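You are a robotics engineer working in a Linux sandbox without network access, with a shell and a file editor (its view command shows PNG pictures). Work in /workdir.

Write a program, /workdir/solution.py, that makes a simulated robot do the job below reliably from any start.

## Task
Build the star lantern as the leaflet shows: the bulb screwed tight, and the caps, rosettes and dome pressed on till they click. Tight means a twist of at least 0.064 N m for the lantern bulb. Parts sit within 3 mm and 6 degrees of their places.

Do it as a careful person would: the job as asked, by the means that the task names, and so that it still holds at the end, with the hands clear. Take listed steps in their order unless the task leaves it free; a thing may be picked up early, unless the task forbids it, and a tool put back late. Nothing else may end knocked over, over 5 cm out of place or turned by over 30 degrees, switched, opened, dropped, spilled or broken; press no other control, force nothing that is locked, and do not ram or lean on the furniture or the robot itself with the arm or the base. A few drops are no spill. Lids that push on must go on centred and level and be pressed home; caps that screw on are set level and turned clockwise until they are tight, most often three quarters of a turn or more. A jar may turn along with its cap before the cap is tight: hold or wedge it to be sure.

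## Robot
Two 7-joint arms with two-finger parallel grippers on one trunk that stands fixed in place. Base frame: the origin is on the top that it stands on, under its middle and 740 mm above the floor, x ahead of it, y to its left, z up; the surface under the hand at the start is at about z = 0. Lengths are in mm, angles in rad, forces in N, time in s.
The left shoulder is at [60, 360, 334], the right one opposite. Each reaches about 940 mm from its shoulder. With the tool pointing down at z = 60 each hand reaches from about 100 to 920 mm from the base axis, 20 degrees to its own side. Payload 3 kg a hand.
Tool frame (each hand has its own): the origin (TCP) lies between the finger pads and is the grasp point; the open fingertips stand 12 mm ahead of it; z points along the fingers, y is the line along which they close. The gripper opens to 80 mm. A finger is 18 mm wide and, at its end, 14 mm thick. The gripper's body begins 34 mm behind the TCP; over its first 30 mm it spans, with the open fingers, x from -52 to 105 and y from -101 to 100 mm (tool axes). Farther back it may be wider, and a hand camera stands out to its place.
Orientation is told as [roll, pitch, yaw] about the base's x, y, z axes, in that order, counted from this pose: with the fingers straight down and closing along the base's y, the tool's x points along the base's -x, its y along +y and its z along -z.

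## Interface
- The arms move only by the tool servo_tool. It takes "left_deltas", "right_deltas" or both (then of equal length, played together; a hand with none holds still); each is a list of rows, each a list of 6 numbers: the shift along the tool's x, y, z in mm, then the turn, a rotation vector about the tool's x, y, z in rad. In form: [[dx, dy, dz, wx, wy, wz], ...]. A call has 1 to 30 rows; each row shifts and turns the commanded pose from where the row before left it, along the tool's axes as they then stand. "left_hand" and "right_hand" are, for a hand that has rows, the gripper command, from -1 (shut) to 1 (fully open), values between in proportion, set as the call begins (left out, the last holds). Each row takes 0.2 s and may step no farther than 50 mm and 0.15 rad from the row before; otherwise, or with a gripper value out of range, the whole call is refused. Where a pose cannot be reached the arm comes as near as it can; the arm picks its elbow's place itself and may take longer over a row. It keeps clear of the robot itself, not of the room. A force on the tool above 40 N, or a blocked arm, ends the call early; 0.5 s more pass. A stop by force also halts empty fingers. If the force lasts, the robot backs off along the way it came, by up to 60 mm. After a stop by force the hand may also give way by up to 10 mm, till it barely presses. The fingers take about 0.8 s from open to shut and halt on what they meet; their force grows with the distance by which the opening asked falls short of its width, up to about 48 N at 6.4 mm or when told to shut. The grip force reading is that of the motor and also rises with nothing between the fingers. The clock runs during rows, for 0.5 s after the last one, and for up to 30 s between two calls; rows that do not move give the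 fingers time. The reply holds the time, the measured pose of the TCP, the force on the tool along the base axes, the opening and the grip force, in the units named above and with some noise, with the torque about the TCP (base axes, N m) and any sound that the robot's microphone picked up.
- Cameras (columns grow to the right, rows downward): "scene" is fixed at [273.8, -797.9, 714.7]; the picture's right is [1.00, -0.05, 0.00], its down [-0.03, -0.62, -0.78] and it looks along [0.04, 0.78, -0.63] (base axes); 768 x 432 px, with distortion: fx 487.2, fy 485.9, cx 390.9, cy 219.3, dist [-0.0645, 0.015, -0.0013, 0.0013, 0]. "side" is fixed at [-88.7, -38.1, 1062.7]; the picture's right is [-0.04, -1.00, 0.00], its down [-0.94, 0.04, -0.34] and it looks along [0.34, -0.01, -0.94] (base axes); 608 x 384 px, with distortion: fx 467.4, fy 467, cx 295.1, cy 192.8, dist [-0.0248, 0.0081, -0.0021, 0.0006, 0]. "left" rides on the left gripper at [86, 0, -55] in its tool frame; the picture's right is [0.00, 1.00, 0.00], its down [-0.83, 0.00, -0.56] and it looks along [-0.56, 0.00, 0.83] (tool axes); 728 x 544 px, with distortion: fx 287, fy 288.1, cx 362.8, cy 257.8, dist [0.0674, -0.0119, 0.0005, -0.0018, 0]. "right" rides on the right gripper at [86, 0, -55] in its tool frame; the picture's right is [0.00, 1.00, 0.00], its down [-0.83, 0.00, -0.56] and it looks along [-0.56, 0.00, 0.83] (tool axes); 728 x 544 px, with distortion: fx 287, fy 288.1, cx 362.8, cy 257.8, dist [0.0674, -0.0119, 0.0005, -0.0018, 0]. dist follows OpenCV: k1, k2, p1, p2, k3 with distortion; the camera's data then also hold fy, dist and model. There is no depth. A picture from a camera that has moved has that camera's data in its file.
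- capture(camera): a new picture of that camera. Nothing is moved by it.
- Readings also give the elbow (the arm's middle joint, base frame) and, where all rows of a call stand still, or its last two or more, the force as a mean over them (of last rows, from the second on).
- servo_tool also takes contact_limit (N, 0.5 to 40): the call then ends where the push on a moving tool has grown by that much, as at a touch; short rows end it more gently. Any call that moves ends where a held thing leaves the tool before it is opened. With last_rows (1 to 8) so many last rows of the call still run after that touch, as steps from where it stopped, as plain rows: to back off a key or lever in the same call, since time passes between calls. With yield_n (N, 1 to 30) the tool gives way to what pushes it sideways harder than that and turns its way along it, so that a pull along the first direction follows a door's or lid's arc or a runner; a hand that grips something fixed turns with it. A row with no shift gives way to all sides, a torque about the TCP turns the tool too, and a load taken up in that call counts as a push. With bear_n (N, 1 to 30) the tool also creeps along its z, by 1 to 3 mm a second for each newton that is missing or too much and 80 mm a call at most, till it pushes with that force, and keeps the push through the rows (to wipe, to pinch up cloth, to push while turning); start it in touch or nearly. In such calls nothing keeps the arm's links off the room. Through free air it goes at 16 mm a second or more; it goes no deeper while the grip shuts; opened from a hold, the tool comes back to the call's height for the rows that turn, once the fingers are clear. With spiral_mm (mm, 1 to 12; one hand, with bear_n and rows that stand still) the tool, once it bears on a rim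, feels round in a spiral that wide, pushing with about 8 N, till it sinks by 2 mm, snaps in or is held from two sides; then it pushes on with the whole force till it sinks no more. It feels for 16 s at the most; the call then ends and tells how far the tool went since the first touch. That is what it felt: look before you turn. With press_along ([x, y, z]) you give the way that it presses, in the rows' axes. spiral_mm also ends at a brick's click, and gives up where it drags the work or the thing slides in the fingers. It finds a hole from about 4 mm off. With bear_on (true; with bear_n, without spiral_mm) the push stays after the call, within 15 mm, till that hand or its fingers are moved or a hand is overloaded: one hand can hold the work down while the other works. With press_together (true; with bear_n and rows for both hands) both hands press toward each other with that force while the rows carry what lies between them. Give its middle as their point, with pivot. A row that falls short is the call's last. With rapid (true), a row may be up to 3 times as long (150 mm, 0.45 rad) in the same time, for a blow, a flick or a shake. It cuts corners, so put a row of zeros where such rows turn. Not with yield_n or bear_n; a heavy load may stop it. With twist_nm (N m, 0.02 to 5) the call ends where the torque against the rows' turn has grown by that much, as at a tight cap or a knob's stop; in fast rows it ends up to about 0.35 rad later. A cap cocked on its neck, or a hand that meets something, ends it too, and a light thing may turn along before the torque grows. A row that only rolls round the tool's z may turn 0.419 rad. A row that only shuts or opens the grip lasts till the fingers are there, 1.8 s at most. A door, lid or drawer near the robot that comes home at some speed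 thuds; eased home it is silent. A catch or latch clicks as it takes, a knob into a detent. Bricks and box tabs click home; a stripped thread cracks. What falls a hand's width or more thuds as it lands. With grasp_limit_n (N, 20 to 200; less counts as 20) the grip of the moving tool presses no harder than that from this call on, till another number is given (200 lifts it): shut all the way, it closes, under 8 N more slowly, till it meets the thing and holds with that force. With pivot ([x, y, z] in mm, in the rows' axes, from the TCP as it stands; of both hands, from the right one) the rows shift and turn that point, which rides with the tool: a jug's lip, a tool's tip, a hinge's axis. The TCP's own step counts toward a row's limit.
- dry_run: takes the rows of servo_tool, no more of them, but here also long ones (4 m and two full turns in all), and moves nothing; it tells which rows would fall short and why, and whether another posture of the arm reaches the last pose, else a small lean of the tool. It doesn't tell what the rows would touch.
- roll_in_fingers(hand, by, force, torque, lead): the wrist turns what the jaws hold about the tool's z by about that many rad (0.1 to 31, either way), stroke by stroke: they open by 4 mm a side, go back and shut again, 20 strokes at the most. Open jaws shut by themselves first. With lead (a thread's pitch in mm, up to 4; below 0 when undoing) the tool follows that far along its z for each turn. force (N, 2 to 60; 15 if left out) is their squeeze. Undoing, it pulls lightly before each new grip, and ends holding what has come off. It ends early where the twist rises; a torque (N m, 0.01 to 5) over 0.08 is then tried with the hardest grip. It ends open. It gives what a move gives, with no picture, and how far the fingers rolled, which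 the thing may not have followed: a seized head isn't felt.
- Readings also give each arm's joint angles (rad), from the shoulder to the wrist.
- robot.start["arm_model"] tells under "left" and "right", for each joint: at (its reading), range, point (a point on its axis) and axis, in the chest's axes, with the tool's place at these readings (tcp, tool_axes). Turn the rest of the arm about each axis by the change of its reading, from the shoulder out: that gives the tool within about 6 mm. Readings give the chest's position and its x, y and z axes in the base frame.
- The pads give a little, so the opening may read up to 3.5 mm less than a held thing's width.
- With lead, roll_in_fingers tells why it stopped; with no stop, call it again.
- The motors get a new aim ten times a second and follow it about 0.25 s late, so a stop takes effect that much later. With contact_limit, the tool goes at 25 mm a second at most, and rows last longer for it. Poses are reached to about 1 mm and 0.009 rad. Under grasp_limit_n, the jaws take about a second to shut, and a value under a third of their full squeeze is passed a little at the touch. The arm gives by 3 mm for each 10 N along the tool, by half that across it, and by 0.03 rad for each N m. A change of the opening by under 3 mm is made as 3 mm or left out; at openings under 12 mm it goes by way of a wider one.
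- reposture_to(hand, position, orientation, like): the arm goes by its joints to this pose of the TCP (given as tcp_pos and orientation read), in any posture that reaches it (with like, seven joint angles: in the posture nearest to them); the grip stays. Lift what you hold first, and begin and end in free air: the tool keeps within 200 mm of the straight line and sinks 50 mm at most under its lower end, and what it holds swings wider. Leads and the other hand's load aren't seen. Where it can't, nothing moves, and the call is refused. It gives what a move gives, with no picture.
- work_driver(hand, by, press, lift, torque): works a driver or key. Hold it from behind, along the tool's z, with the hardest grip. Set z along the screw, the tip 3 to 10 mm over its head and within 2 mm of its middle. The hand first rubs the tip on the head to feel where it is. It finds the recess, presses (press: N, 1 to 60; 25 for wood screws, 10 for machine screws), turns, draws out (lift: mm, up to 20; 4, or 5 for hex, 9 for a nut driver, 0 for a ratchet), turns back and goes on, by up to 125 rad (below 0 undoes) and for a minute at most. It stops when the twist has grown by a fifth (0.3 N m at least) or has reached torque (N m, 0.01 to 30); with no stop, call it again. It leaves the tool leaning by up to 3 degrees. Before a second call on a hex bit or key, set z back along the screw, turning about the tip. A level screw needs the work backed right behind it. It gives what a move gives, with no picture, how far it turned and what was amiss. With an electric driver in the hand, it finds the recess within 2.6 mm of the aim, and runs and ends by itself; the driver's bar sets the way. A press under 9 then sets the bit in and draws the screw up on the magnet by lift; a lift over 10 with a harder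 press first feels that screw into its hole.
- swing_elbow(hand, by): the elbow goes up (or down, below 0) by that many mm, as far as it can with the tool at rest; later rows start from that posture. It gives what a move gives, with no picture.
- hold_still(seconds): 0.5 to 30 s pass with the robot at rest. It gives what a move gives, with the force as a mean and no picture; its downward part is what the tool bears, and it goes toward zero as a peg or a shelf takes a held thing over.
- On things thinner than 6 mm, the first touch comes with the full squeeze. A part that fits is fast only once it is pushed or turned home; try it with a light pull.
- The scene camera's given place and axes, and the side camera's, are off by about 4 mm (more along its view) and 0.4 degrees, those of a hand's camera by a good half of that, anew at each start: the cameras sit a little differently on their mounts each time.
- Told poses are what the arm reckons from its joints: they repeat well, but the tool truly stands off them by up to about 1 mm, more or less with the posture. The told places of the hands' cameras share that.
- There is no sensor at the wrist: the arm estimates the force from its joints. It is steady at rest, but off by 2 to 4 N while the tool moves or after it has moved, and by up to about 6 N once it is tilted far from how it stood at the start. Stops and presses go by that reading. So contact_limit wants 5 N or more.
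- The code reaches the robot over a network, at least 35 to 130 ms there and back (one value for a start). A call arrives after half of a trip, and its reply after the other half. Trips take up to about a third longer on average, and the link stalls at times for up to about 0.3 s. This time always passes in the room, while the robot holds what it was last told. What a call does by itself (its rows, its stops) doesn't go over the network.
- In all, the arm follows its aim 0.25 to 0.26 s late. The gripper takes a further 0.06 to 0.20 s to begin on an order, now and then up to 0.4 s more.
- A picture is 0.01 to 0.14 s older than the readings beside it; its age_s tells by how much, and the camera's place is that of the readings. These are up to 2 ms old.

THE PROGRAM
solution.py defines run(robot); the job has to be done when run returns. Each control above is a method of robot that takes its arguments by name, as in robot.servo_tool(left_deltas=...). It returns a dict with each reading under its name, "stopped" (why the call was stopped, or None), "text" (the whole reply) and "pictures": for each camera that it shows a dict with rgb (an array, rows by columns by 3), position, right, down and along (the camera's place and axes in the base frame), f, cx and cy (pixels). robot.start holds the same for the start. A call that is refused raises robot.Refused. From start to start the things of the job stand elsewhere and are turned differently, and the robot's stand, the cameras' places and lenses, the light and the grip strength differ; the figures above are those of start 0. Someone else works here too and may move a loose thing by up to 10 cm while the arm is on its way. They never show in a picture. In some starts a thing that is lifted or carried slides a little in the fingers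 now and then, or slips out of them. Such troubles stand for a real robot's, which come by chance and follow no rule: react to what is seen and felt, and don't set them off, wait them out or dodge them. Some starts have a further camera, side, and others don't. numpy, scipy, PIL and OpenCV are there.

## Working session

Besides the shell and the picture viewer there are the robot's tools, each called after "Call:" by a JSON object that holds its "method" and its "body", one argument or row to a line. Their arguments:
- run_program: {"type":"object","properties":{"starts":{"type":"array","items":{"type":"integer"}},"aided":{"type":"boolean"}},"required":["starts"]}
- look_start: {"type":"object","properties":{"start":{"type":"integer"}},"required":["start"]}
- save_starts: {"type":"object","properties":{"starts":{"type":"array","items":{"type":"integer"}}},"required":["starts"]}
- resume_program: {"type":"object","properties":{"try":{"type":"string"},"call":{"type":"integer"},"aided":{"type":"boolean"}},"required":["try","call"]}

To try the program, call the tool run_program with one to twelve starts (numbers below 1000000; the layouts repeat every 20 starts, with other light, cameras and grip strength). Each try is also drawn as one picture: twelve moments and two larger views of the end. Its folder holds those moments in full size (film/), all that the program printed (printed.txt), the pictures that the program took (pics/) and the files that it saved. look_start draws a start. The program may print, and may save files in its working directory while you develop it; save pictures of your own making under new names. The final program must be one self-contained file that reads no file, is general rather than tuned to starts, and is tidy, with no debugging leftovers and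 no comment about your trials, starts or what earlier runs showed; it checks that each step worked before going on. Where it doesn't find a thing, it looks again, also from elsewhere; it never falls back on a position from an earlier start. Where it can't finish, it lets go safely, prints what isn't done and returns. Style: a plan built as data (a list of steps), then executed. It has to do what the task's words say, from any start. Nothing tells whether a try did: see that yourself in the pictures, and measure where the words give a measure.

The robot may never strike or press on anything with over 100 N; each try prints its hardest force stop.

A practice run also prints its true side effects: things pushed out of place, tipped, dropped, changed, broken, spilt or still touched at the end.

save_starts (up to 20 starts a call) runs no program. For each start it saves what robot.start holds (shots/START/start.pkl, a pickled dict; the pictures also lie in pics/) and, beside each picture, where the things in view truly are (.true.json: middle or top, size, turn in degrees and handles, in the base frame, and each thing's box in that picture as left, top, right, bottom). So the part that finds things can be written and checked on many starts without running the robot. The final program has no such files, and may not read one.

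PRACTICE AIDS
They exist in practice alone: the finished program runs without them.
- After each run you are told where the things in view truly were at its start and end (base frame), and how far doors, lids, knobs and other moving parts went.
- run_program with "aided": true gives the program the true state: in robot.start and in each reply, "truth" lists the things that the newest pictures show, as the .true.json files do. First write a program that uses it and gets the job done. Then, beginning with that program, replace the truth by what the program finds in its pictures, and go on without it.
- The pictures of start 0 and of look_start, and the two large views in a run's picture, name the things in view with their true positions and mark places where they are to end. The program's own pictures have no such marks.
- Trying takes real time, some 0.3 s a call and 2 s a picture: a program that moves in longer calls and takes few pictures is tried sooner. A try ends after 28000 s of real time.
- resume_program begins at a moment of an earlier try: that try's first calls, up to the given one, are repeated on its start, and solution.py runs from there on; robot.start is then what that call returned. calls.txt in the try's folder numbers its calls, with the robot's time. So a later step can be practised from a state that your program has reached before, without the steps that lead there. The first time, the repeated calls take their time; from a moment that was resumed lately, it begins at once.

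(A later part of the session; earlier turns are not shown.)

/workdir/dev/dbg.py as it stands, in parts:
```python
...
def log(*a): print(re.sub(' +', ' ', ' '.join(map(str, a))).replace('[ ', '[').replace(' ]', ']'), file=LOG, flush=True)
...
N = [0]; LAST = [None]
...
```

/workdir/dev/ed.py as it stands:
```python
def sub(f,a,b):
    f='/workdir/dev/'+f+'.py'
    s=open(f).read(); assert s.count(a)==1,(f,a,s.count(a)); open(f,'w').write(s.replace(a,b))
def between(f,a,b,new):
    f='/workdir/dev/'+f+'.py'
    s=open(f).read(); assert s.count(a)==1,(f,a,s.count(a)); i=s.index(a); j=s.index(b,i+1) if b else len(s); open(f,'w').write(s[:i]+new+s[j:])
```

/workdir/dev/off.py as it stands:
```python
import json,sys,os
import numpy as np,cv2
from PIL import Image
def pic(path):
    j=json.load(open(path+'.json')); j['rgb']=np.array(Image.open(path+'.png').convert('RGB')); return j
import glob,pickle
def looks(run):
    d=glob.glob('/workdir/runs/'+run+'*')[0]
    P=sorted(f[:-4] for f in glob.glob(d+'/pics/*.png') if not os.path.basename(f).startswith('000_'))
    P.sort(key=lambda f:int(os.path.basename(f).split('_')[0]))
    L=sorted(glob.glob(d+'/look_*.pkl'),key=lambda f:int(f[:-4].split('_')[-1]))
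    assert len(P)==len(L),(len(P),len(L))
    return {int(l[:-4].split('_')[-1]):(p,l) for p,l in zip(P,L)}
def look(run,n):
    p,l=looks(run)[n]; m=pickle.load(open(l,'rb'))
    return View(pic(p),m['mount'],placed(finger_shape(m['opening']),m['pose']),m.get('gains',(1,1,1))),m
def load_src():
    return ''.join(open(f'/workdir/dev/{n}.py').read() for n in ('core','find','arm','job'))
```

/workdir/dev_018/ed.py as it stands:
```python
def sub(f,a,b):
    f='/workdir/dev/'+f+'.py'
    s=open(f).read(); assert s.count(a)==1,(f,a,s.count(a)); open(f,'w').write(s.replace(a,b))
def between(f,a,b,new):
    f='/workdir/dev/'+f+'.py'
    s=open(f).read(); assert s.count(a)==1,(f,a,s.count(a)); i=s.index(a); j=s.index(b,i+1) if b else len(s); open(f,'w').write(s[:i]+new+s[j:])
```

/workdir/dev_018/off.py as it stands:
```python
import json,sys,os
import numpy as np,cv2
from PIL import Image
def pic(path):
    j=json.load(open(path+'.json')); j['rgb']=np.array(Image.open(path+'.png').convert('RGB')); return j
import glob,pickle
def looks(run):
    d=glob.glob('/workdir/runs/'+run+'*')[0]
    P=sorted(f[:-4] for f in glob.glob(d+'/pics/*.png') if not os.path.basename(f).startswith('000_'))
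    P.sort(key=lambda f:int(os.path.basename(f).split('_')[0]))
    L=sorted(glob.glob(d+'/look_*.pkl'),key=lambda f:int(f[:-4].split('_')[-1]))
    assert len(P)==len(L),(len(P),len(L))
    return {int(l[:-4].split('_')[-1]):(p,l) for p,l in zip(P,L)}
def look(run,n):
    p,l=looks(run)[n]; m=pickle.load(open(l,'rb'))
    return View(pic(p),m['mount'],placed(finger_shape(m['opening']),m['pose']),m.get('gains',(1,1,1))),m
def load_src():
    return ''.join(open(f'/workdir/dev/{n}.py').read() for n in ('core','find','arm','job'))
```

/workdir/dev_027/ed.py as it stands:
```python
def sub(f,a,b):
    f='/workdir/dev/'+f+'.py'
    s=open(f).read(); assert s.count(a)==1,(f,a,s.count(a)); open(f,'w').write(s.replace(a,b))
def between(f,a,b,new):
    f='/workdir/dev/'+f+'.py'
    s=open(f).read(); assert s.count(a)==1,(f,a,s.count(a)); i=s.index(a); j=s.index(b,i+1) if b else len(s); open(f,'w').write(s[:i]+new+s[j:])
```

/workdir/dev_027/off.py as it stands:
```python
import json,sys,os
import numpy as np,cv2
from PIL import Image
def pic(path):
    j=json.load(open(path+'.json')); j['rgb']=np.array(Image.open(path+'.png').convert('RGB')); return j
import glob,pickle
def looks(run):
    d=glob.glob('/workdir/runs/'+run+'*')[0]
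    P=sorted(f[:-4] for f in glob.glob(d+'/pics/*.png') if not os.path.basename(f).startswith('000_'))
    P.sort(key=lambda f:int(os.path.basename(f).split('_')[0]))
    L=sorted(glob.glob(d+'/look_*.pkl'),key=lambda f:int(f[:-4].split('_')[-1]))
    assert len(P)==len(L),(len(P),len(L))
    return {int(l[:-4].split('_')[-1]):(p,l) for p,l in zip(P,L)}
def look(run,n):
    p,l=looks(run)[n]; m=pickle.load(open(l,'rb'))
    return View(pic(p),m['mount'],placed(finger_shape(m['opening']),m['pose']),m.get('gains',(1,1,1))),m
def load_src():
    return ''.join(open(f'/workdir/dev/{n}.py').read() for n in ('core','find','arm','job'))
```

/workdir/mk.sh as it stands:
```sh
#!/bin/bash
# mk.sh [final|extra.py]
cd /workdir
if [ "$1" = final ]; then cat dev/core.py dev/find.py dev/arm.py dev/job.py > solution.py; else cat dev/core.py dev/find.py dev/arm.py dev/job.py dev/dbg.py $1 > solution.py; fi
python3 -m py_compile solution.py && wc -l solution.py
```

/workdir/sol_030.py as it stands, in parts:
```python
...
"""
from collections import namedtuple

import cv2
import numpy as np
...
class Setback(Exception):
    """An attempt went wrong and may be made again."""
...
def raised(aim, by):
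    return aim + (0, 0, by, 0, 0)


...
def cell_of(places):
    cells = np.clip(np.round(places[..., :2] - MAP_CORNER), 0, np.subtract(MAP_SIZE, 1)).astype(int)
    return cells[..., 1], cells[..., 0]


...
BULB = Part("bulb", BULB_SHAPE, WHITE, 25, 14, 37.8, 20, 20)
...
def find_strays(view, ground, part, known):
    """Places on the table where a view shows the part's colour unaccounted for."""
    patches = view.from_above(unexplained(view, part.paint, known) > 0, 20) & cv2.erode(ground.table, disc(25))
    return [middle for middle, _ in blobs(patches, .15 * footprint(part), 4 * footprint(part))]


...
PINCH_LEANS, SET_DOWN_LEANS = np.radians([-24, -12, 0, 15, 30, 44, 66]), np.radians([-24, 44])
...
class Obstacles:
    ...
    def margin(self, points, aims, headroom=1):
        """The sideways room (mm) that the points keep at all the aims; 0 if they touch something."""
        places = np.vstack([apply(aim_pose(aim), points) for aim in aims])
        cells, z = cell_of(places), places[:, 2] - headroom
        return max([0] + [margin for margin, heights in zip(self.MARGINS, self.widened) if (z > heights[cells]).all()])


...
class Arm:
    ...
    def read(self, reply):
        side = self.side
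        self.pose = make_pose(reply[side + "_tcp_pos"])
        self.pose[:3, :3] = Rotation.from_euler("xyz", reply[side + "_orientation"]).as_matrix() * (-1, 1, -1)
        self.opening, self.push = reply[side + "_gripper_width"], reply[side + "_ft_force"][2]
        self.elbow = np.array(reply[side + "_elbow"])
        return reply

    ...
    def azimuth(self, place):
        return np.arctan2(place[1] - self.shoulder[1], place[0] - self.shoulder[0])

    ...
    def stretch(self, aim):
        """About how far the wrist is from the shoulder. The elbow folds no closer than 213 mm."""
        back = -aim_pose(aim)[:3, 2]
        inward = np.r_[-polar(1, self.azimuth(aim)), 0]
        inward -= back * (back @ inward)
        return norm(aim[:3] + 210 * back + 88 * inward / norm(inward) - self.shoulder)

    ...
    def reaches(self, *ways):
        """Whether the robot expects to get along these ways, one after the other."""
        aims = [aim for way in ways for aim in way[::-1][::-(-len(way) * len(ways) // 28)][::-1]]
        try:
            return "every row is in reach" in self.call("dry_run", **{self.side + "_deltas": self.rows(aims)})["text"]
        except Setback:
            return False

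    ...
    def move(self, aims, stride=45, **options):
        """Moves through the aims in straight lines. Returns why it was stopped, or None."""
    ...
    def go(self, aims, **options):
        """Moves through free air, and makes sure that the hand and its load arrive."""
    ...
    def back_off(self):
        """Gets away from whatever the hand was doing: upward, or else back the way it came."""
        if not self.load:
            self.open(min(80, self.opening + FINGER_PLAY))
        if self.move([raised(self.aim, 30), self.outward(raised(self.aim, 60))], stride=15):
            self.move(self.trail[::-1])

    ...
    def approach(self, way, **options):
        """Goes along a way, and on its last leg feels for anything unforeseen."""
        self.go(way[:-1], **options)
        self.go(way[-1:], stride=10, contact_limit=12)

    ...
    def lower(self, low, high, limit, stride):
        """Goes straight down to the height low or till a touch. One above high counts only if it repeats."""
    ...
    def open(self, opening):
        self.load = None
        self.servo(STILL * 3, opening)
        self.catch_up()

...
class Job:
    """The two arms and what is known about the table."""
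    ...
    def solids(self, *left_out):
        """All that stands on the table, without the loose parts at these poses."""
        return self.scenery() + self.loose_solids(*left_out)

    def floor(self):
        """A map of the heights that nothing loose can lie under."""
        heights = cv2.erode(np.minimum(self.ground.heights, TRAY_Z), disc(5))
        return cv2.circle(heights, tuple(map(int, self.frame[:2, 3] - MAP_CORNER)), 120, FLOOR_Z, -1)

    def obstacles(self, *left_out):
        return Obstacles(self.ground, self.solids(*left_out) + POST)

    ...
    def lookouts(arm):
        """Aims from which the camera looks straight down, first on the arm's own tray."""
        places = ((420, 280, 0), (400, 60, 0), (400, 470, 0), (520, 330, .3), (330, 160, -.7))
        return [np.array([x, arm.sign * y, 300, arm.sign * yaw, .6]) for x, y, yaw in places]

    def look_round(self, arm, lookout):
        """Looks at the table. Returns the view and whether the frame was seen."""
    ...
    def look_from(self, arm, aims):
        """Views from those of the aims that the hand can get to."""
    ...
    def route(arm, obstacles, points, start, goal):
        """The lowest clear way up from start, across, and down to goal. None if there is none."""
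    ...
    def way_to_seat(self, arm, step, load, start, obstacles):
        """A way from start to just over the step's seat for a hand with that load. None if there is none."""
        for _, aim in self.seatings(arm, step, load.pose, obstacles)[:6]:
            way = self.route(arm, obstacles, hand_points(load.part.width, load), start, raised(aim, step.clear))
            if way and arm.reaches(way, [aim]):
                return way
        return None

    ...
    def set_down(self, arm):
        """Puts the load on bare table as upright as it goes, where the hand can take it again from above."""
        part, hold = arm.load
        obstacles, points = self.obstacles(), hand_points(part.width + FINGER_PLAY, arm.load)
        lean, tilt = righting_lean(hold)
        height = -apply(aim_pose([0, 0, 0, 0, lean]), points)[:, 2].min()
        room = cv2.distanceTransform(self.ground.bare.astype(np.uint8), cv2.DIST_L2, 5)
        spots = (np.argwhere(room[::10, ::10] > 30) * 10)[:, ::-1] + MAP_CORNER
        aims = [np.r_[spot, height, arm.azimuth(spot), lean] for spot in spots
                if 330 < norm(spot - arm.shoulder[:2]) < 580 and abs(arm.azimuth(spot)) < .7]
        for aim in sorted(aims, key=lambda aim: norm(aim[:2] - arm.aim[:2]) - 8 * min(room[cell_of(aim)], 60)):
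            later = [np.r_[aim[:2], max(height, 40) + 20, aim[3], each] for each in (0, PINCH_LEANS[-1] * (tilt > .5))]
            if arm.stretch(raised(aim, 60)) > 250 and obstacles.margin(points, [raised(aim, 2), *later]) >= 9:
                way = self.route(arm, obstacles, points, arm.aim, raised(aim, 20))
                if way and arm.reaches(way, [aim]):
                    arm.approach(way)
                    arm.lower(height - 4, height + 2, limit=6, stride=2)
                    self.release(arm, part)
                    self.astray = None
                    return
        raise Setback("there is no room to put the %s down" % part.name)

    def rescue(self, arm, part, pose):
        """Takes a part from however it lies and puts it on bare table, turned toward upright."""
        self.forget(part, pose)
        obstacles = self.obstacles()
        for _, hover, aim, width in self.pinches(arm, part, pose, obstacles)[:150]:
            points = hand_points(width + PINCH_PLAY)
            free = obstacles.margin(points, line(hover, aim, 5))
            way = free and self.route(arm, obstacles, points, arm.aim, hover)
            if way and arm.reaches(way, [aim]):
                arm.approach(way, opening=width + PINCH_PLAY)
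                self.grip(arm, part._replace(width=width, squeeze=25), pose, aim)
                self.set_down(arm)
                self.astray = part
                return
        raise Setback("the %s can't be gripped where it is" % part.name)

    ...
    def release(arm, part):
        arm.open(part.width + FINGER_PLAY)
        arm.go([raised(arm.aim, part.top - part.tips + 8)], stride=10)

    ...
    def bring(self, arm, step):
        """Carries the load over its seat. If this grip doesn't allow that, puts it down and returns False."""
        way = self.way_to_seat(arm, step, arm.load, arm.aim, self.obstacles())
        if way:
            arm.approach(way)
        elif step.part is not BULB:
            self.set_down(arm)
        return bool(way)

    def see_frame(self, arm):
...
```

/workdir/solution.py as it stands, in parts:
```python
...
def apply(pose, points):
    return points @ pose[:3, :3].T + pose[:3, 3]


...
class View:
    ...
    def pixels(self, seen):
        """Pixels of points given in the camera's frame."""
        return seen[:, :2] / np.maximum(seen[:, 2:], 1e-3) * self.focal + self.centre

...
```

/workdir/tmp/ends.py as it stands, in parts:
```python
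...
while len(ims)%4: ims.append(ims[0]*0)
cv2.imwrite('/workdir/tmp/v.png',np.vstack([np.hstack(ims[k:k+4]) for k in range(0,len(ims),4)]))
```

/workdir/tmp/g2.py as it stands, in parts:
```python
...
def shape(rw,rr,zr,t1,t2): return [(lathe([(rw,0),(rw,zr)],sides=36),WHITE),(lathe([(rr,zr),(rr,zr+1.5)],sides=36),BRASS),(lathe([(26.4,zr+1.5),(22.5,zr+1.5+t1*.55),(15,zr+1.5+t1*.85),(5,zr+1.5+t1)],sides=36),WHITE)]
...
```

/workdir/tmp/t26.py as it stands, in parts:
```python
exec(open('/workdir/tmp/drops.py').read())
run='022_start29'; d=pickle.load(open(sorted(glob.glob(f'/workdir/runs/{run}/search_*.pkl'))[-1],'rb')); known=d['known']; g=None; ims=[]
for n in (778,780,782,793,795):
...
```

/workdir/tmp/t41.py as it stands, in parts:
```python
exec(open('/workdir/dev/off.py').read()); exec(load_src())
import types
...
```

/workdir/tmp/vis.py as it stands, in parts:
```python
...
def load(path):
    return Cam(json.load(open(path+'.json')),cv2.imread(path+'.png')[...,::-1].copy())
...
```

```bash
cd /workdir; f() { awk -v a=$2 -v b=$3 '/^\. #/{n=substr($2,2)+0; if(n>=a&&n<=b) print}' runs/028_start$1/log.txt | sed 's/ w[0-9.]* g[0-9.]* F\[[^]]*\]//;s/^\. //' | cut -c1-130; }; f 151 340 375; echo; f 140 228 246
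```

```text
#340 631.4 r [420.4 -280.9 300. -0. 0.6] E[98 -323 656] J[-0.53 -0.16 0.67 2.26 0.15 1.61 0.07] 
#348 636.2 r [255.6 -380.9 105. 0.55 0.63] E[83 -312 656] J[-0.55 -0.21 0.7 2.98 -0.15 0.91 -0.32] 
#350 637.9 r [250.3 -378.6 76.9 0.55 0.63] E[124 -339 654] J[-0.61 -0.07 0.72 2.98 -0.3 0.81 -0.18] 
#351 643.1 r [210.7 -375.1 42.2 0.55 0.63] E[17 -80 497] J[-1.15 -0.93 1.97 2.98 1.11 1.06 -1.07] 
#353 644.4 r [210.7 -375. 42.3 0.55 0.63] E[17 -81 497] J[-1.15 -0.93 1.97 2.98 1.11 1.06 -1.07] 
#354 647.0 r [210.6 -375.2 23.2 0.55 0.63] E[32 -71 483] J[-1.23 -0.96 2.08 2.95 1.19 1.03 -1.1] 
#355 649.3 r [210.5 -375.1 23.2 0.55 0.63] E[32 -71 483] J[-1.23 -0.96 2.08 2.95 1.19 1.03 -1.1] 
#356 650.5 r [210.7 -374.8 42.8 0.55 0.63] E[18 -80 497] J[-1.15 -0.93 1.96 2.98 1.11 1.07 -1.07] 
#358 653.7 r [209.8 -55.5 80.8 0.86 0.63] E[-65 -129 528] J[-0.78 -0.83 1.9 2.42 0.84 1.38 -0.47] 
#359 654.9 r [210. -55.9 73.2 0.86 0.63] E[-64 -125 524] J[-0.79 -0.84 1.93 2.41 0.85 1.37 -0.47] 
#361 656.1 r [212.4 -53.7 71.5 0.86 0.63] E[-60 -122 523] J[-0.81 -0.84 1.94 2.4 0.85 1.37 -0.48] 
#362 659.0 r [213.1 -54.8 54.5 0.86 0.63] E[-58 -113 513] J[-0.85 -0.87 1.99 2.39 0.89 1.35 -0.49] stopped in row 11 (right hand):
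#364 660.3 r [213. -54.8 54.4 0.86 0.63] E[-57 -113 513] J[-0.85 -0.87 1.99 2.39 0.89 1.35 -0.49] 
#365 661.3 r [213.1 -54.7 54.4 0.86 0.63] E[-57 -113 513] J[-0.85 -0.87 1.99 2.39 0.89 1.35 -0.49] 
#366 662.3 r [213.4 -54.7 54.3 0.86 0.63] E[-57 -113 513] J[-0.85 -0.87 1.99 2.39 0.89 1.35 -0.49] 
#367 663.4 r [213.5 -54.5 53.1 0.86 0.63] E[-50 -114 518] J[-0.87 -0.84 2.01 2.39 0.87 1.33 -0.48] 
#368 664.4 r [213.4 -54.2 52.2 0.86 0.63] E[-50 -113 518] J[-0.87 -0.84 2.01 2.39 0.87 1.33 -0.48] 
#369 665.5 r [213.6 -54.8 50.8 0.86 0.63] E[-50 -112 517] J[-0.87 -0.85 2.02 2.39 0.87 1.33 -0.48] heard: snap
#370 666.5 r [213.5 -54.8 50.8 0.86 0.63] E[-50 -113 517] J[-0.87 -0.84 2.02 2.39 0.87 1.32 -0.48] 
#371 668.0 r [212.3 -54.2 50.8 0.86 0.63] E[-51 -113 517] J[-0.87 -0.84 2.02 2.39 0.87 1.32 -0.47] 
#372 669.5 r [212.7 -54.5 71.6 0.86 0.63] E[-53 -124 530] J[-0.83 -0.81 1.95 2.41 0.83 1.35 -0.46] 
#373 672.7 r [420.1 -279.5 300.3 -0. 0.6] E[92 -174 600] J[-1.31 -0.64 1.31 2.23 0.47 1.76 -0.32] 

#228 408.0 l [332.6 552.2 37.3 1.26 -0.] E[132 507 616] J[-1.36 0.29 0.5 2.8 -1.01 0.16 1.38] 
#230 414.9 l [289.5 85.9 83.1 -2.31 -0.] E[169 322 640] J[-0.36 0.16 1.09 2.83 -0.55 0.28 -1.06] 
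#231 415.7 l [289.4 86. 83.1 -2.31 -0.] E[169 322 640] J[-0.36 0.16 1.09 2.83 -0.54 0.28 -1.06] 
#232 416.8 l [289.7 86.4 74. -2.32 -0.] E[184 322 634] J[-0.24 0.2 0.95 2.81 -0.67 0.27 -0.98] 
#233 417.8 l [288.1 85.3 73.9 -2.32 0.] E[183 320 634] J[-0.23 0.2 0.95 2.81 -0.67 0.28 -0.97] 
#235 418.9 l [285.8 86.7 74.7 -2.32 -0.] E[180 321 635] J[-0.25 0.19 0.97 2.82 -0.65 0.26 -0.98] 
#236 423.8 l [285.5 86.3 33.6 -2.32 -0.] E[232 305 606] J[0.05 0.36 0.58 2.73 -1.06 0.22 -0.67] 
#238 425.4 l [285.4 86.3 33.6 -2.32 -0.] E[232 305 606] J[0.05 0.36 0.58 2.73 -1.06 0.22 -0.67] 
#239 426.5 l [285.9 86.1 53.1 -2.32 -0.] E[210 314 620] J[-0.06 0.28 0.73 2.77 -0.88 0.24 -0.81] 
#240 432.1 l [338.7 569.7 330.1 0. 0.] E[-139 559 499] J[-2.6 1.18 2.2 2.59 -0.85 1.53 0.11] 
#241 435.5 r [419.5 -280.4 299.3 0. 0.59] E[96 -326 657] J[-0.45 -0.16 0.6 2.27 0.15 1.6 0.07] 
#245 439.7 r [234.4 -186. 104.2 0.88 0.38] E[29 -293 652] J[-0.02 -0.26 0.93 2.94 0.28 0.77 -0.27] 
```

```bash
cd /workdir; cp -r dev dev_030; python3 - <<'P'
exec(open('/workdir/dev/ed.py').read())
sub('job','''            if step.part is not BULB:
                self.set_down(arm)
                self.astray = step.part
''','''            if arm.load.part is not BULB:
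                astray = self.astray
                self.set_down(arm)
                self.astray = astray
''')
between('job','''        for aim in sorted(aims, key=lambda aim: norm(aim[:2] - arm.aim[:2]) - 8''','''    def rescue(self''','''
        def roomy(aim):
            later = [np.r_[aim[:2], max(height, 40) + 20, aim[3], each] for each in (0, PINCH_LEANS[-1] * (tilt > .5))]
            return arm.stretch(raised(aim, 60)) > 250 and obstacles.margin(points, [raised(aim, 2), *later]) >= 9

        aims.sort(key=lambda aim: norm(aim[:2] - arm.aim[:2]) - 8 * min(room[cell_of(aim)], 60))
        for aim in islice(filter(roomy, aims), 0, 90, 3):
            way = self.route(arm, obstacles, points, arm.aim, raised(aim, 20))
            if way and arm.reaches(way, [aim]):
                arm.approach(way)
                arm.lower(height - 4, height + 2, limit=6, stride=2)
                self.release(arm, part)
                self.astray = None
                return
        raise Setback("there is no way to a place for the %s" % part.name)

''')
sub('core','from collections import namedtuple\n','from collections import namedtuple\nfrom itertools import islice\n')
P
cat > dev/x12.py <<'P'


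import os
S = int(os.getcwd().split('start')[-1]); rng = np.random.default_rng(S)
def bring(self, arm, step):
    way = self.way_to_seat(arm, step, arm.load, arm.aim, self.obstacles())
    j = int(rng.integers(1, len(way) - 1))
    arm.go(way[:j]); part, arm.load = arm.load.part, None
    arm.move(way[j:min(j + 2, len(way) - 1)] or [arm.aim], opening=part.width + 12)
    log('DROP', arm.aim)
    arm.back_off()
    view = self.look_round(arm, self.lookouts(arm)[0])[0]
    spots = find_strays(view, self.ground, part, self.solids())
    log('SPOTS', spots); print(np.round(spots))
    for spot in spots[:2]:
        views = self.look_from(arm, [[*spot, 75 + 1.3 * part.top, arm.azimuth(spot) + turn, 0] for turn in (-1.5, 1.5, 0)])
        pickle.dump(dict(spot=spot, known=self.solids(), floor=self.floor().astype(np.float16), views=[v.n for v in views]), open('search_%03d.pkl' % N[0], 'wb'))
        self.look_from(arm, [[*spot, 45, arm.azimuth(spot) + turn, 0] for turn in (-.8, .8)])
    raise SystemExit('done')
Job.bring = bring
P
./mk.sh dev/x12.py
```

```text
1578 solution.py
```

Call:
{"method": "run_program", "body": {
  "starts": [1,2,3,5,6,7]
}}

```text
start 1: the program crashed; ended at 84 s after 61 calls; force stops 0; side effects: none; picture: runs/032_start1/film.png
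truly, at the start (base frame, mm): lantern frame middle [331.0, -36.0, 22.0], turned -89.0 degrees; red star point middle [403.0, 227.0, 14.0], turned -91.0 degrees; yellow star point middle [253.0, 369.0, 14.0], turned -109.0 degrees; blue star point middle [422.0, 330.0, 14.0], turned -96.0 degrees; orange star point middle [242.0, 260.0, 14.0], turned -87.0 degrees; purple star point middle [337.0, 352.0, 14.0], turned -106.0 degrees; brass cap middle [277.0, -254.0, 13.0], turned -85.0 degrees; brass cap middle [230.0, -294.0, 13.0], turned -85.0 degrees; brass cap middle [281.0, -329.0, 13.0], turned -85.0 degrees; brass cap middle [238.0, -373.0, 13.0], turned -85.0 degrees; brass cap middle [291.0, -404.0, 13.0], turned -85.0 degrees; green rosette middle [411.0, -245.0, 14.0], turned -85.0 degrees; green rosette middle [420.0, -314.0, 14.0], turned -68.0 degrees; green rosette middle [342.0, -253.0, 14.0], turned -51.0 degrees; green rosette middle [346.0, -323.0, 14.0], turned -34.0 degrees; green rosette middle [355.0, -393.0, 14.0], turned -17.0 degrees
truly, at the end (base frame, mm): lantern frame middle [331.0, -36.0, 22.0], turned -89.0 degrees; red star point middle [403.0, 227.0, 14.0], turned -91.0 degrees; yellow star point middle [253.0, 369.0, 14.0], turned -109.0 degrees; blue star point middle [422.0, 330.0, 14.0], turned -96.0 degrees; orange star point middle [242.0, 260.0, 14.0], turned -87.0 degrees; purple star point middle [337.0, 352.0, 14.0], turned -106.0 degrees; brass cap middle [277.0, -254.0, 13.0], turned -85.0 degrees; brass cap middle [230.0, -294.0, 13.0], turned -85.0 degrees; brass cap middle [281.0, -329.0, 13.0], turned -85.0 degrees; brass cap middle [238.0, -373.0, 13.0], turned -85.0 degrees; brass cap middle [291.0, -404.0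, 13.0], turned -85.0 degrees; green rosette middle [411.0, -245.0, 14.0], turned -85.0 degrees; green rosette middle [420.0, -314.0, 14.0], turned -68.0 degrees; green rosette middle [342.0, -253.0, 14.0], turned -51.0 degrees; green rosette middle [346.0, -323.0, 14.0], turned -34.0 degrees; green rosette middle [355.0, -393.0, 14.0], turned -17.0 degrees
[[ 378. -222.]]
done

start 2: the program crashed; ended at 79 s after 54 calls; force stops 0; side effects: none; picture: runs/032_start2/film.png
truly, at the start (base frame, mm): lantern frame middle [341.0, 32.0, 22.0], turned -99.0 degrees; red star point middle [389.0, 271.0, 14.0], turned -82.0 degrees; yellow star point middle [219.0, 388.0, 14.0], turned -100.0 degrees; blue star point middle [392.0, 376.0, 14.0], turned -87.0 degrees; orange star point middle [225.0, 278.0, 14.0], turned -78.0 degrees; purple star point middle [305.0, 385.0, 14.0], turned -97.0 degrees; brass cap middle [253.0, -185.0, 13.0], turned -86.0 degrees; brass cap middle [205.0, -223.0, 13.0], turned -86.0 degrees; brass cap middle [255.0, -260.0, 13.0], turned -86.0 degrees; brass cap middle [210.0, -303.0, 13.0], turned -86.0 degrees; brass cap middle [262.0, -335.0, 13.0], turned -86.0 degrees; green rosette middle [388.0, -180.0, 14.0], turned -86.0 degrees; green rosette middle [394.0, -249.0, 14.0], turned -69.0 degrees; green rosette middle [318.0, -186.0, 14.0], turned -52.0 degrees; green rosette middle [320.0, -256.0, 14.0], turned -35.0 degrees; green rosette middle [327.0, -326.0, 14.0], turned -18.0 degrees
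truly, at the end (base frame, mm): lantern frame middle [341.0, 32.0, 22.0], turned -99.0 degrees; red star point middle [389.0, 271.0, 14.0], turned -82.0 degrees; yellow star point middle [219.0, 388.0, 14.0], turned -100.0 degrees; blue star point middle [392.0, 376.0, 14.0], turned -87.0 degrees; orange star point middle [225.0, 278.0, 14.0], turned -78.0 degrees; purple star point middle [305.0, 385.0, 14.0], turned -97.0 degrees; brass cap middle [253.0, -185.0, 13.0], turned -86.0 degrees; brass cap middle [205.0, -223.0, 13.0], turned -86.0 degrees; brass cap middle [255.0, -260.0, 13.0], turned -86.0 degrees; brass cap middle [210.0, -303.0, 13.0], turned -86.0 degrees; brass cap middle [262.0, -335.0, 13.0], turned -86.0 degrees; green rosette middle [388.0, -180.0, 14.0], turned -86.0 degrees; green rosette middle [394.0, -249.0, 14.0], turned -69.0 degrees; green rosette middle [318.0, -186.0, 14.0], turned -52.0 degrees; green rosette middle [320.0, -256.0, 14.0], turned -35.0 degrees; green rosette middle [327.0, -326.0, 14.0], turned -18.0 degrees
[[330.  15.]]
done

start 3: the program crashed; ended at 64 s after 46 calls; force stops 0; side effects: none; picture: runs/032_start3/film.png
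truly, at the start (base frame, mm): lantern frame middle [311.0, -2.0, 22.0], turned -95.0 degrees; red star point middle [382.0, 236.0, 14.0], turned -89.0 degrees; yellow star point middle [226.0, 371.0, 14.0], turned -107.0 degrees; blue star point middle [397.0, 340.0, 14.0], turned -94.0 degrees; orange star point middle [220.0, 261.0, 14.0], turned -85.0 degrees; purple star point middle [311.0, 358.0, 14.0], turned -104.0 degrees; brass cap middle [241.0, -252.0, 13.0], turned -74.0 degrees; brass cap middle [202.0, -299.0, 13.0], turned -74.0 degrees; brass cap middle [258.0, -325.0, 13.0], turned -74.0 degrees; brass cap middle [223.0, -376.0, 13.0], turned -74.0 degrees; brass cap middle [281.0, -397.0, 13.0], turned -74.0 degrees; green rosette middle [371.0, -219.0, 14.0], turned -74.0 degrees; green rosette middle [392.0, -286.0, 14.0], turned -57.0 degrees; green rosette middle [305.0, -240.0, 14.0], turned -40.0 degrees; green rosette middle [321.0, -308.0, 14.0], turned -23.0 degrees; green rosette middle [342.0, -375.0, 14.0], turned -6.0 degrees
truly, at the end (base frame, mm): lantern frame middle [311.0, -2.0, 22.0], turned -95.0 degrees; red star point middle [382.0, 236.0, 14.0], turned -89.0 degrees; yellow star point middle [226.0, 371.0, 14.0], turned -107.0 degrees; blue star point middle [397.0, 340.0, 14.0], turned -94.0 degrees; orange star point middle [220.0, 261.0, 14.0], turned -85.0 degrees; purple star point middle [311.0, 358.0, 14.0], turned -104.0 degrees; brass cap middle [241.0, -252.0, 13.0], turned -74.0 degrees; brass cap middle [202.0, -299.0, 13.0], turned -74.0 degrees; brass cap middle [258.0, -325.0, 13.0], turned -74.0 degrees; brass cap middle [223.0, -376.0, 13.0], turned -74.0 degrees; brass cap middle [281.0, -397.0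, 13.0], turned -74.0 degrees; green rosette middle [371.0, -219.0, 14.0], turned -74.0 degrees; green rosette middle [392.0, -286.0, 14.0], turned -57.0 degrees; green rosette middle [305.0, -240.0, 14.0], turned -40.0 degrees; green rosette middle [321.0, -308.0, 14.0], turned -23.0 degrees; green rosette middle [342.0, -375.0, 14.0], turned -6.0 degrees
[]
done

start 5: the program crashed; ended at 66 s after 45 calls; force stops 0; side effects: none; picture: runs/032_start5/film.png
truly, at the start (base frame, mm): lantern frame middle [310.0, -4.0, 22.0], turned -89.0 degrees; red star point middle [384.0, 241.0, 14.0], turned -93.0 degrees; yellow star point middle [239.0, 388.0, 14.0], turned -111.0 degrees; blue star point middle [407.0, 344.0, 14.0], turned -98.0 degrees; orange star point middle [224.0, 278.0, 14.0], turned -89.0 degrees; purple star point middle [322.0, 368.0, 14.0], turned -108.0 degrees; brass cap middle [256.0, -208.0, 13.0], turned -89.0 degrees; brass cap middle [206.0, -244.0, 13.0], turned -89.0 degrees; brass cap middle [254.0, -283.0, 13.0], turned -89.0 degrees; brass cap middle [208.0, -324.0, 13.0], turned -89.0 degrees; brass cap middle [259.0, -358.0, 13.0], turned -89.0 degrees; green rosette middle [391.0, -209.0, 14.0], turned -89.0 degrees; green rosette middle [394.0, -279.0, 14.0], turned -72.0 degrees; green rosette middle [321.0, -212.0, 14.0], turned -55.0 degrees; green rosette middle [320.0, -282.0, 14.0], turned -38.0 degrees; green rosette middle [323.0, -352.0, 14.0], turned -21.0 degrees
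truly, at the end (base frame, mm): lantern frame middle [310.0, -4.0, 22.0], turned -89.0 degrees; red star point middle [384.0, 241.0, 14.0], turned -93.0 degrees; yellow star point middle [239.0, 388.0, 14.0], turned -111.0 degrees; blue star point middle [407.0, 344.0, 14.0], turned -98.0 degrees; orange star point middle [224.0, 278.0, 14.0], turned -89.0 degrees; purple star point middle [322.0, 368.0, 14.0], turned -108.0 degrees; brass cap middle [256.0, -208.0, 13.0], turned -89.0 degrees; brass cap middle [206.0, -244.0, 13.0], turned -89.0 degrees; brass cap middle [254.0, -283.0, 13.0], turned -89.0 degrees; brass cap middle [208.0, -324.0, 13.0], turned -89.0 degrees; brass cap middle [259.0, -358.0, 13.0], turned -89.0 degrees; green rosette middle [391.0, -209.0, 14.0], turned -89.0 degrees; green rosette middle [394.0, -279.0, 14.0], turned -72.0 degrees; green rosette middle [321.0, -212.0, 14.0], turned -55.0 degrees; green rosette middle [320.0, -282.0, 14.0], turned -38.0 degrees; green rosette middle [323.0, -352.0, 14.0], turned -21.0 degrees
[]
done

start 6: the program crashed; ended at 82 s after 60 calls; force stops 0; side effects: none; picture: runs/032_start6/film.png
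truly, at the start (base frame, mm): lantern frame middle [307.0, -35.0, 22.0], turned -85.0 degrees; red star point middle [395.0, 244.0, 14.0], turned -86.0 degrees; yellow star point middle [232.0, 371.0, 14.0], turned -104.0 degrees; blue star point middle [404.0, 349.0, 14.0], turned -91.0 degrees; orange star point middle [231.0, 261.0, 14.0], turned -82.0 degrees; purple star point middle [317.0, 362.0, 14.0], turned -101.0 degrees; brass cap middle [275.0, -239.0, 13.0], turned -90.0 degrees; brass cap middle [225.0, -274.0, 13.0], turned -90.0 degrees; brass cap middle [273.0, -314.0, 13.0], turned -90.0 degrees; brass cap middle [226.0, -354.0, 13.0], turned -90.0 degrees; brass cap middle [276.0, -389.0, 13.0], turned -90.0 degrees; green rosette middle [410.0, -241.0, 14.0], turned -90.0 degrees; green rosette middle [413.0, -311.0, 14.0], turned -73.0 degrees; green rosette middle [340.0, -243.0, 14.0], turned -56.0 degrees; green rosette middle [339.0, -313.0, 14.0], turned -39.0 degrees; green rosette middle [341.0, -383.0, 14.0], turned -22.0 degrees
truly, at the end (base frame, mm): lantern frame middle [307.0, -35.0, 22.0], turned -85.0 degrees; red star point middle [395.0, 244.0, 14.0], turned -86.0 degrees; yellow star point middle [232.0, 371.0, 14.0], turned -104.0 degrees; blue star point middle [404.0, 349.0, 14.0], turned -91.0 degrees; orange star point middle [231.0, 261.0, 14.0], turned -82.0 degrees; purple star point middle [317.0, 362.0, 14.0], turned -101.0 degrees; brass cap middle [275.0, -239.0, 13.0], turned -90.0 degrees; brass cap middle [225.0, -274.0, 13.0], turned -90.0 degrees; brass cap middle [273.0, -314.0, 13.0], turned -90.0 degrees; brass cap middle [226.0, -354.0, 13.0], turned -90.0 degrees; brass cap middle [276.0, -389.0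, 13.0], turned -90.0 degrees; green rosette middle [410.0, -241.0, 14.0], turned -90.0 degrees; green rosette middle [413.0, -311.0, 14.0], turned -73.0 degrees; green rosette middle [340.0, -243.0, 14.0], turned -56.0 degrees; green rosette middle [339.0, -313.0, 14.0], turned -39.0 degrees; green rosette middle [341.0, -383.0, 14.0], turned -22.0 degrees
[[ 374. -224.]]
done

start 7: the program crashed; ended at 90 s after 61 calls; force stops 0; side effects: none; picture: runs/032_start7/film.png
truly, at the start (base frame, mm): lantern frame middle [316.0, -27.0, 22.0], turned -92.0 degrees; red star point middle [412.0, 254.0, 14.0], turned -78.0 degrees; yellow star point middle [233.0, 357.0, 14.0], turned -96.0 degrees; blue star point middle [407.0, 358.0, 14.0], turned -83.0 degrees; orange star point middle [248.0, 248.0, 14.0], turned -74.0 degrees; purple star point middle [319.0, 360.0, 14.0], turned -93.0 degrees; brass cap middle [274.0, -224.0, 13.0], turned -92.0 degrees; brass cap middle [223.0, -257.0, 13.0], turned -92.0 degrees; brass cap middle [268.0, -299.0, 13.0], turned -92.0 degrees; brass cap middle [220.0, -337.0, 13.0], turned -92.0 degrees; brass cap middle [268.0, -374.0, 13.0], turned -92.0 degrees; green rosette middle [409.0, -232.0, 14.0], turned -92.0 degrees; green rosette middle [408.0, -302.0, 14.0], turned -75.0 degrees; green rosette middle [339.0, -232.0, 14.0], turned -58.0 degrees; green rosette middle [334.0, -302.0, 14.0], turned -41.0 degrees; green rosette middle [334.0, -372.0, 14.0], turned -24.0 degrees
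truly, at the end (base frame, mm): lantern frame middle [316.0, -27.0, 22.0], turned -92.0 degrees; red star point middle [412.0, 254.0, 14.0], turned -78.0 degrees; yellow star point middle [233.0, 357.0, 14.0], turned -96.0 degrees; blue star point middle [407.0, 358.0, 14.0], turned -83.0 degrees; orange star point middle [248.0, 248.0, 14.0], turned -74.0 degrees; purple star point middle [319.0, 360.0, 14.0], turned -93.0 degrees; brass cap middle [274.0, -224.0, 13.0], turned -92.0 degrees; brass cap middle [223.0, -257.0, 13.0], turned -92.0 degrees; brass cap middle [268.0, -299.0, 13.0], turned -92.0 degrees; brass cap middle [220.0, -337.0, 13.0], turned -92.0 degrees; brass cap middle [268.0, -374.0, 13.0], turned -92.0 degrees; green rosette middle [409.0, -232.0, 14.0], turned -92.0 degrees; green rosette middle [408.0, -302.0, 14.0], turned -75.0 degrees; green rosette middle [339.0, -232.0, 14.0], turned -58.0 degrees; green rosette middle [334.0, -302.0, 14.0], turned -41.0 degrees; green rosette middle [334.0, -372.0, 14.0], turned -24.0 degrees
[[336.  -1.]]
done
```

```bash
cd /workdir; cp sol_030.py solution.py; cat > tmp/t42.py <<'P'
exec(open('/workdir/dev/off.py').read()); exec(load_src())
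rows=[]
for s in (1,2,6,7):
    run=f'032_start{s}'; L=sorted(looks(run)); m=pickle.load(open(glob.glob(f'runs/{run}/search_*')[0],'rb')); row=[]
    for n in L[-5:]:
        v,_=look(run,n); c=v.pixels(apply(inv(v.pose),np.array([[*m['spot'],20]])))[0].astype(int)
        im=cv2.copyMakeBorder(v.rgb.astype(np.uint8)[...,::-1],99,99,99,99,0); x,y=c+99
        cr=cv2.resize(im[y-70:y+70,x-70:x+70],None,fx=1.7,fy=1.7,interpolation=cv2.INTER_CUBIC); cv2.putText(cr,f'{s} {n}',(5,20),0,.6,(0,0,255),2); row.append(cr)
    rows.append(np.hstack(row))
a=np.vstack(rows); b=[]
for s in (3,5):
    run=f'032_start{s}'; L=looks(run); b.append(cv2.resize(cv2.imread(L[max(L)][0]+'.png'),(a.shape[1]//2,444)))
cv2.imwrite('tmp/v.png',np.vstack([a,np.hstack(b)]))
P
python3 tmp/t42.py
```

```text
Traceback (most recent call last):
  File "/workdir/tmp/t42.py", line 8, in <module>
    cr=cv2.resize(im[y-70:y+70,x-70:x+70],None,fx=1.7,fy=1.7,interpolation=cv2.INTER_CUBIC); cv2.putText(cr,f'{s} {n}',(5,20),0,.6,(0,0,255),2); row.append(cr)
cv2.error: OpenCV(4.12.0) /io/opencv/modules/imgproc/src/resize.cpp:4208: error: (-215:Assertion failed) !ssize.empty() in function 'resize'
```

View /workdir/tmp/v.png

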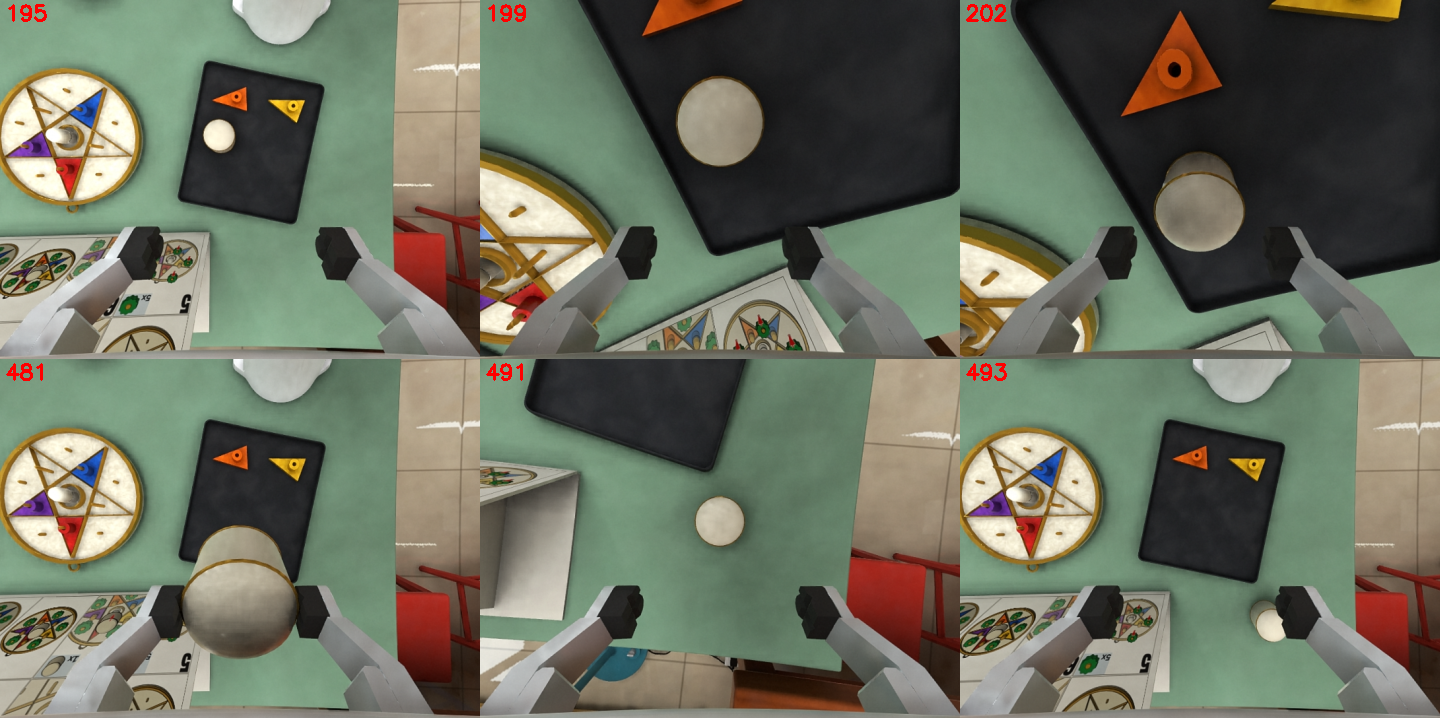

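```bash
cd /workdir; sed -i 's/x,y=c+99/x,y=np.clip(c+99,70,(850,670))/' tmp/t42.py; python3 tmp/t42.py && echo ok
```

```text
ok
```

View /workdir/tmp/v.png

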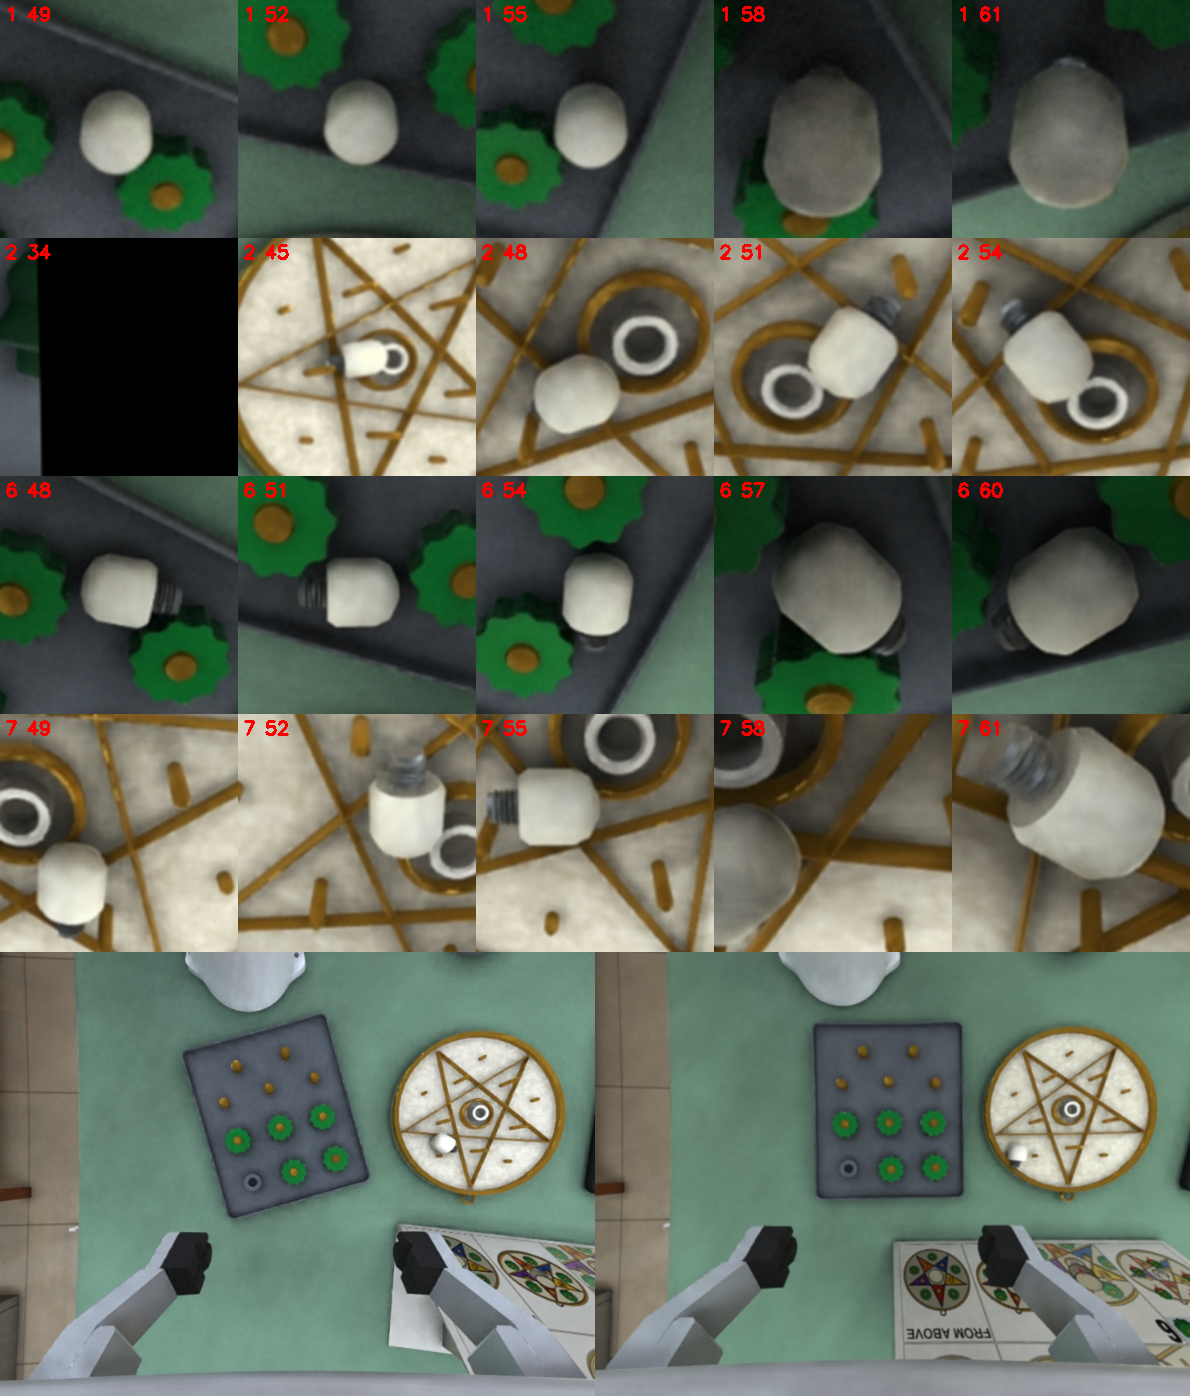

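```bash
cd /workdir; cat > tmp/t43.py <<'P'
exec(open('/workdir/dev/off.py').read()); exec(load_src())
rows=[[],[],[]]
for s,n,c in ((2,45,None),(2,51,None),(7,49,None),(7,55,None),(3,None,(545,235)),(5,None,(517,250))):
    run=f'032_start{s}'; L=sorted(looks(run)); v,_=look(run,n or L[-1])
    if c is None:
        m=pickle.load(open(glob.glob(f'runs/{run}/search_*')[0],'rb')); c=v.pixels(apply(inv(v.pose),np.array([[*m['spot'],20]])))[0].astype(int)
    x,y=c; a=v.rgb[y-60:y+60,x-60:x+60]; r,g,b=cv2.split(a+1)
    for k,im in enumerate((a[...,::-1].astype(np.uint8),cv2.applyColorMap(np.clip((g/r-.88)/.16*255,0,255).astype(np.uint8),cv2.COLORMAP_JET),cv2.applyColorMap(np.clip((b/r-.75)/.35*255,0,255).astype(np.uint8),cv2.COLORMAP_JET))):
        rows[k].append(cv2.resize(im,None,fx=1.8,fy=1.8,interpolation=cv2.INTER_NEAREST))
cv2.imwrite('tmp/v.png',np.vstack([np.hstack(r) for r in rows]))
P
python3 tmp/t43.py && echo ok
```

```text
ok
```

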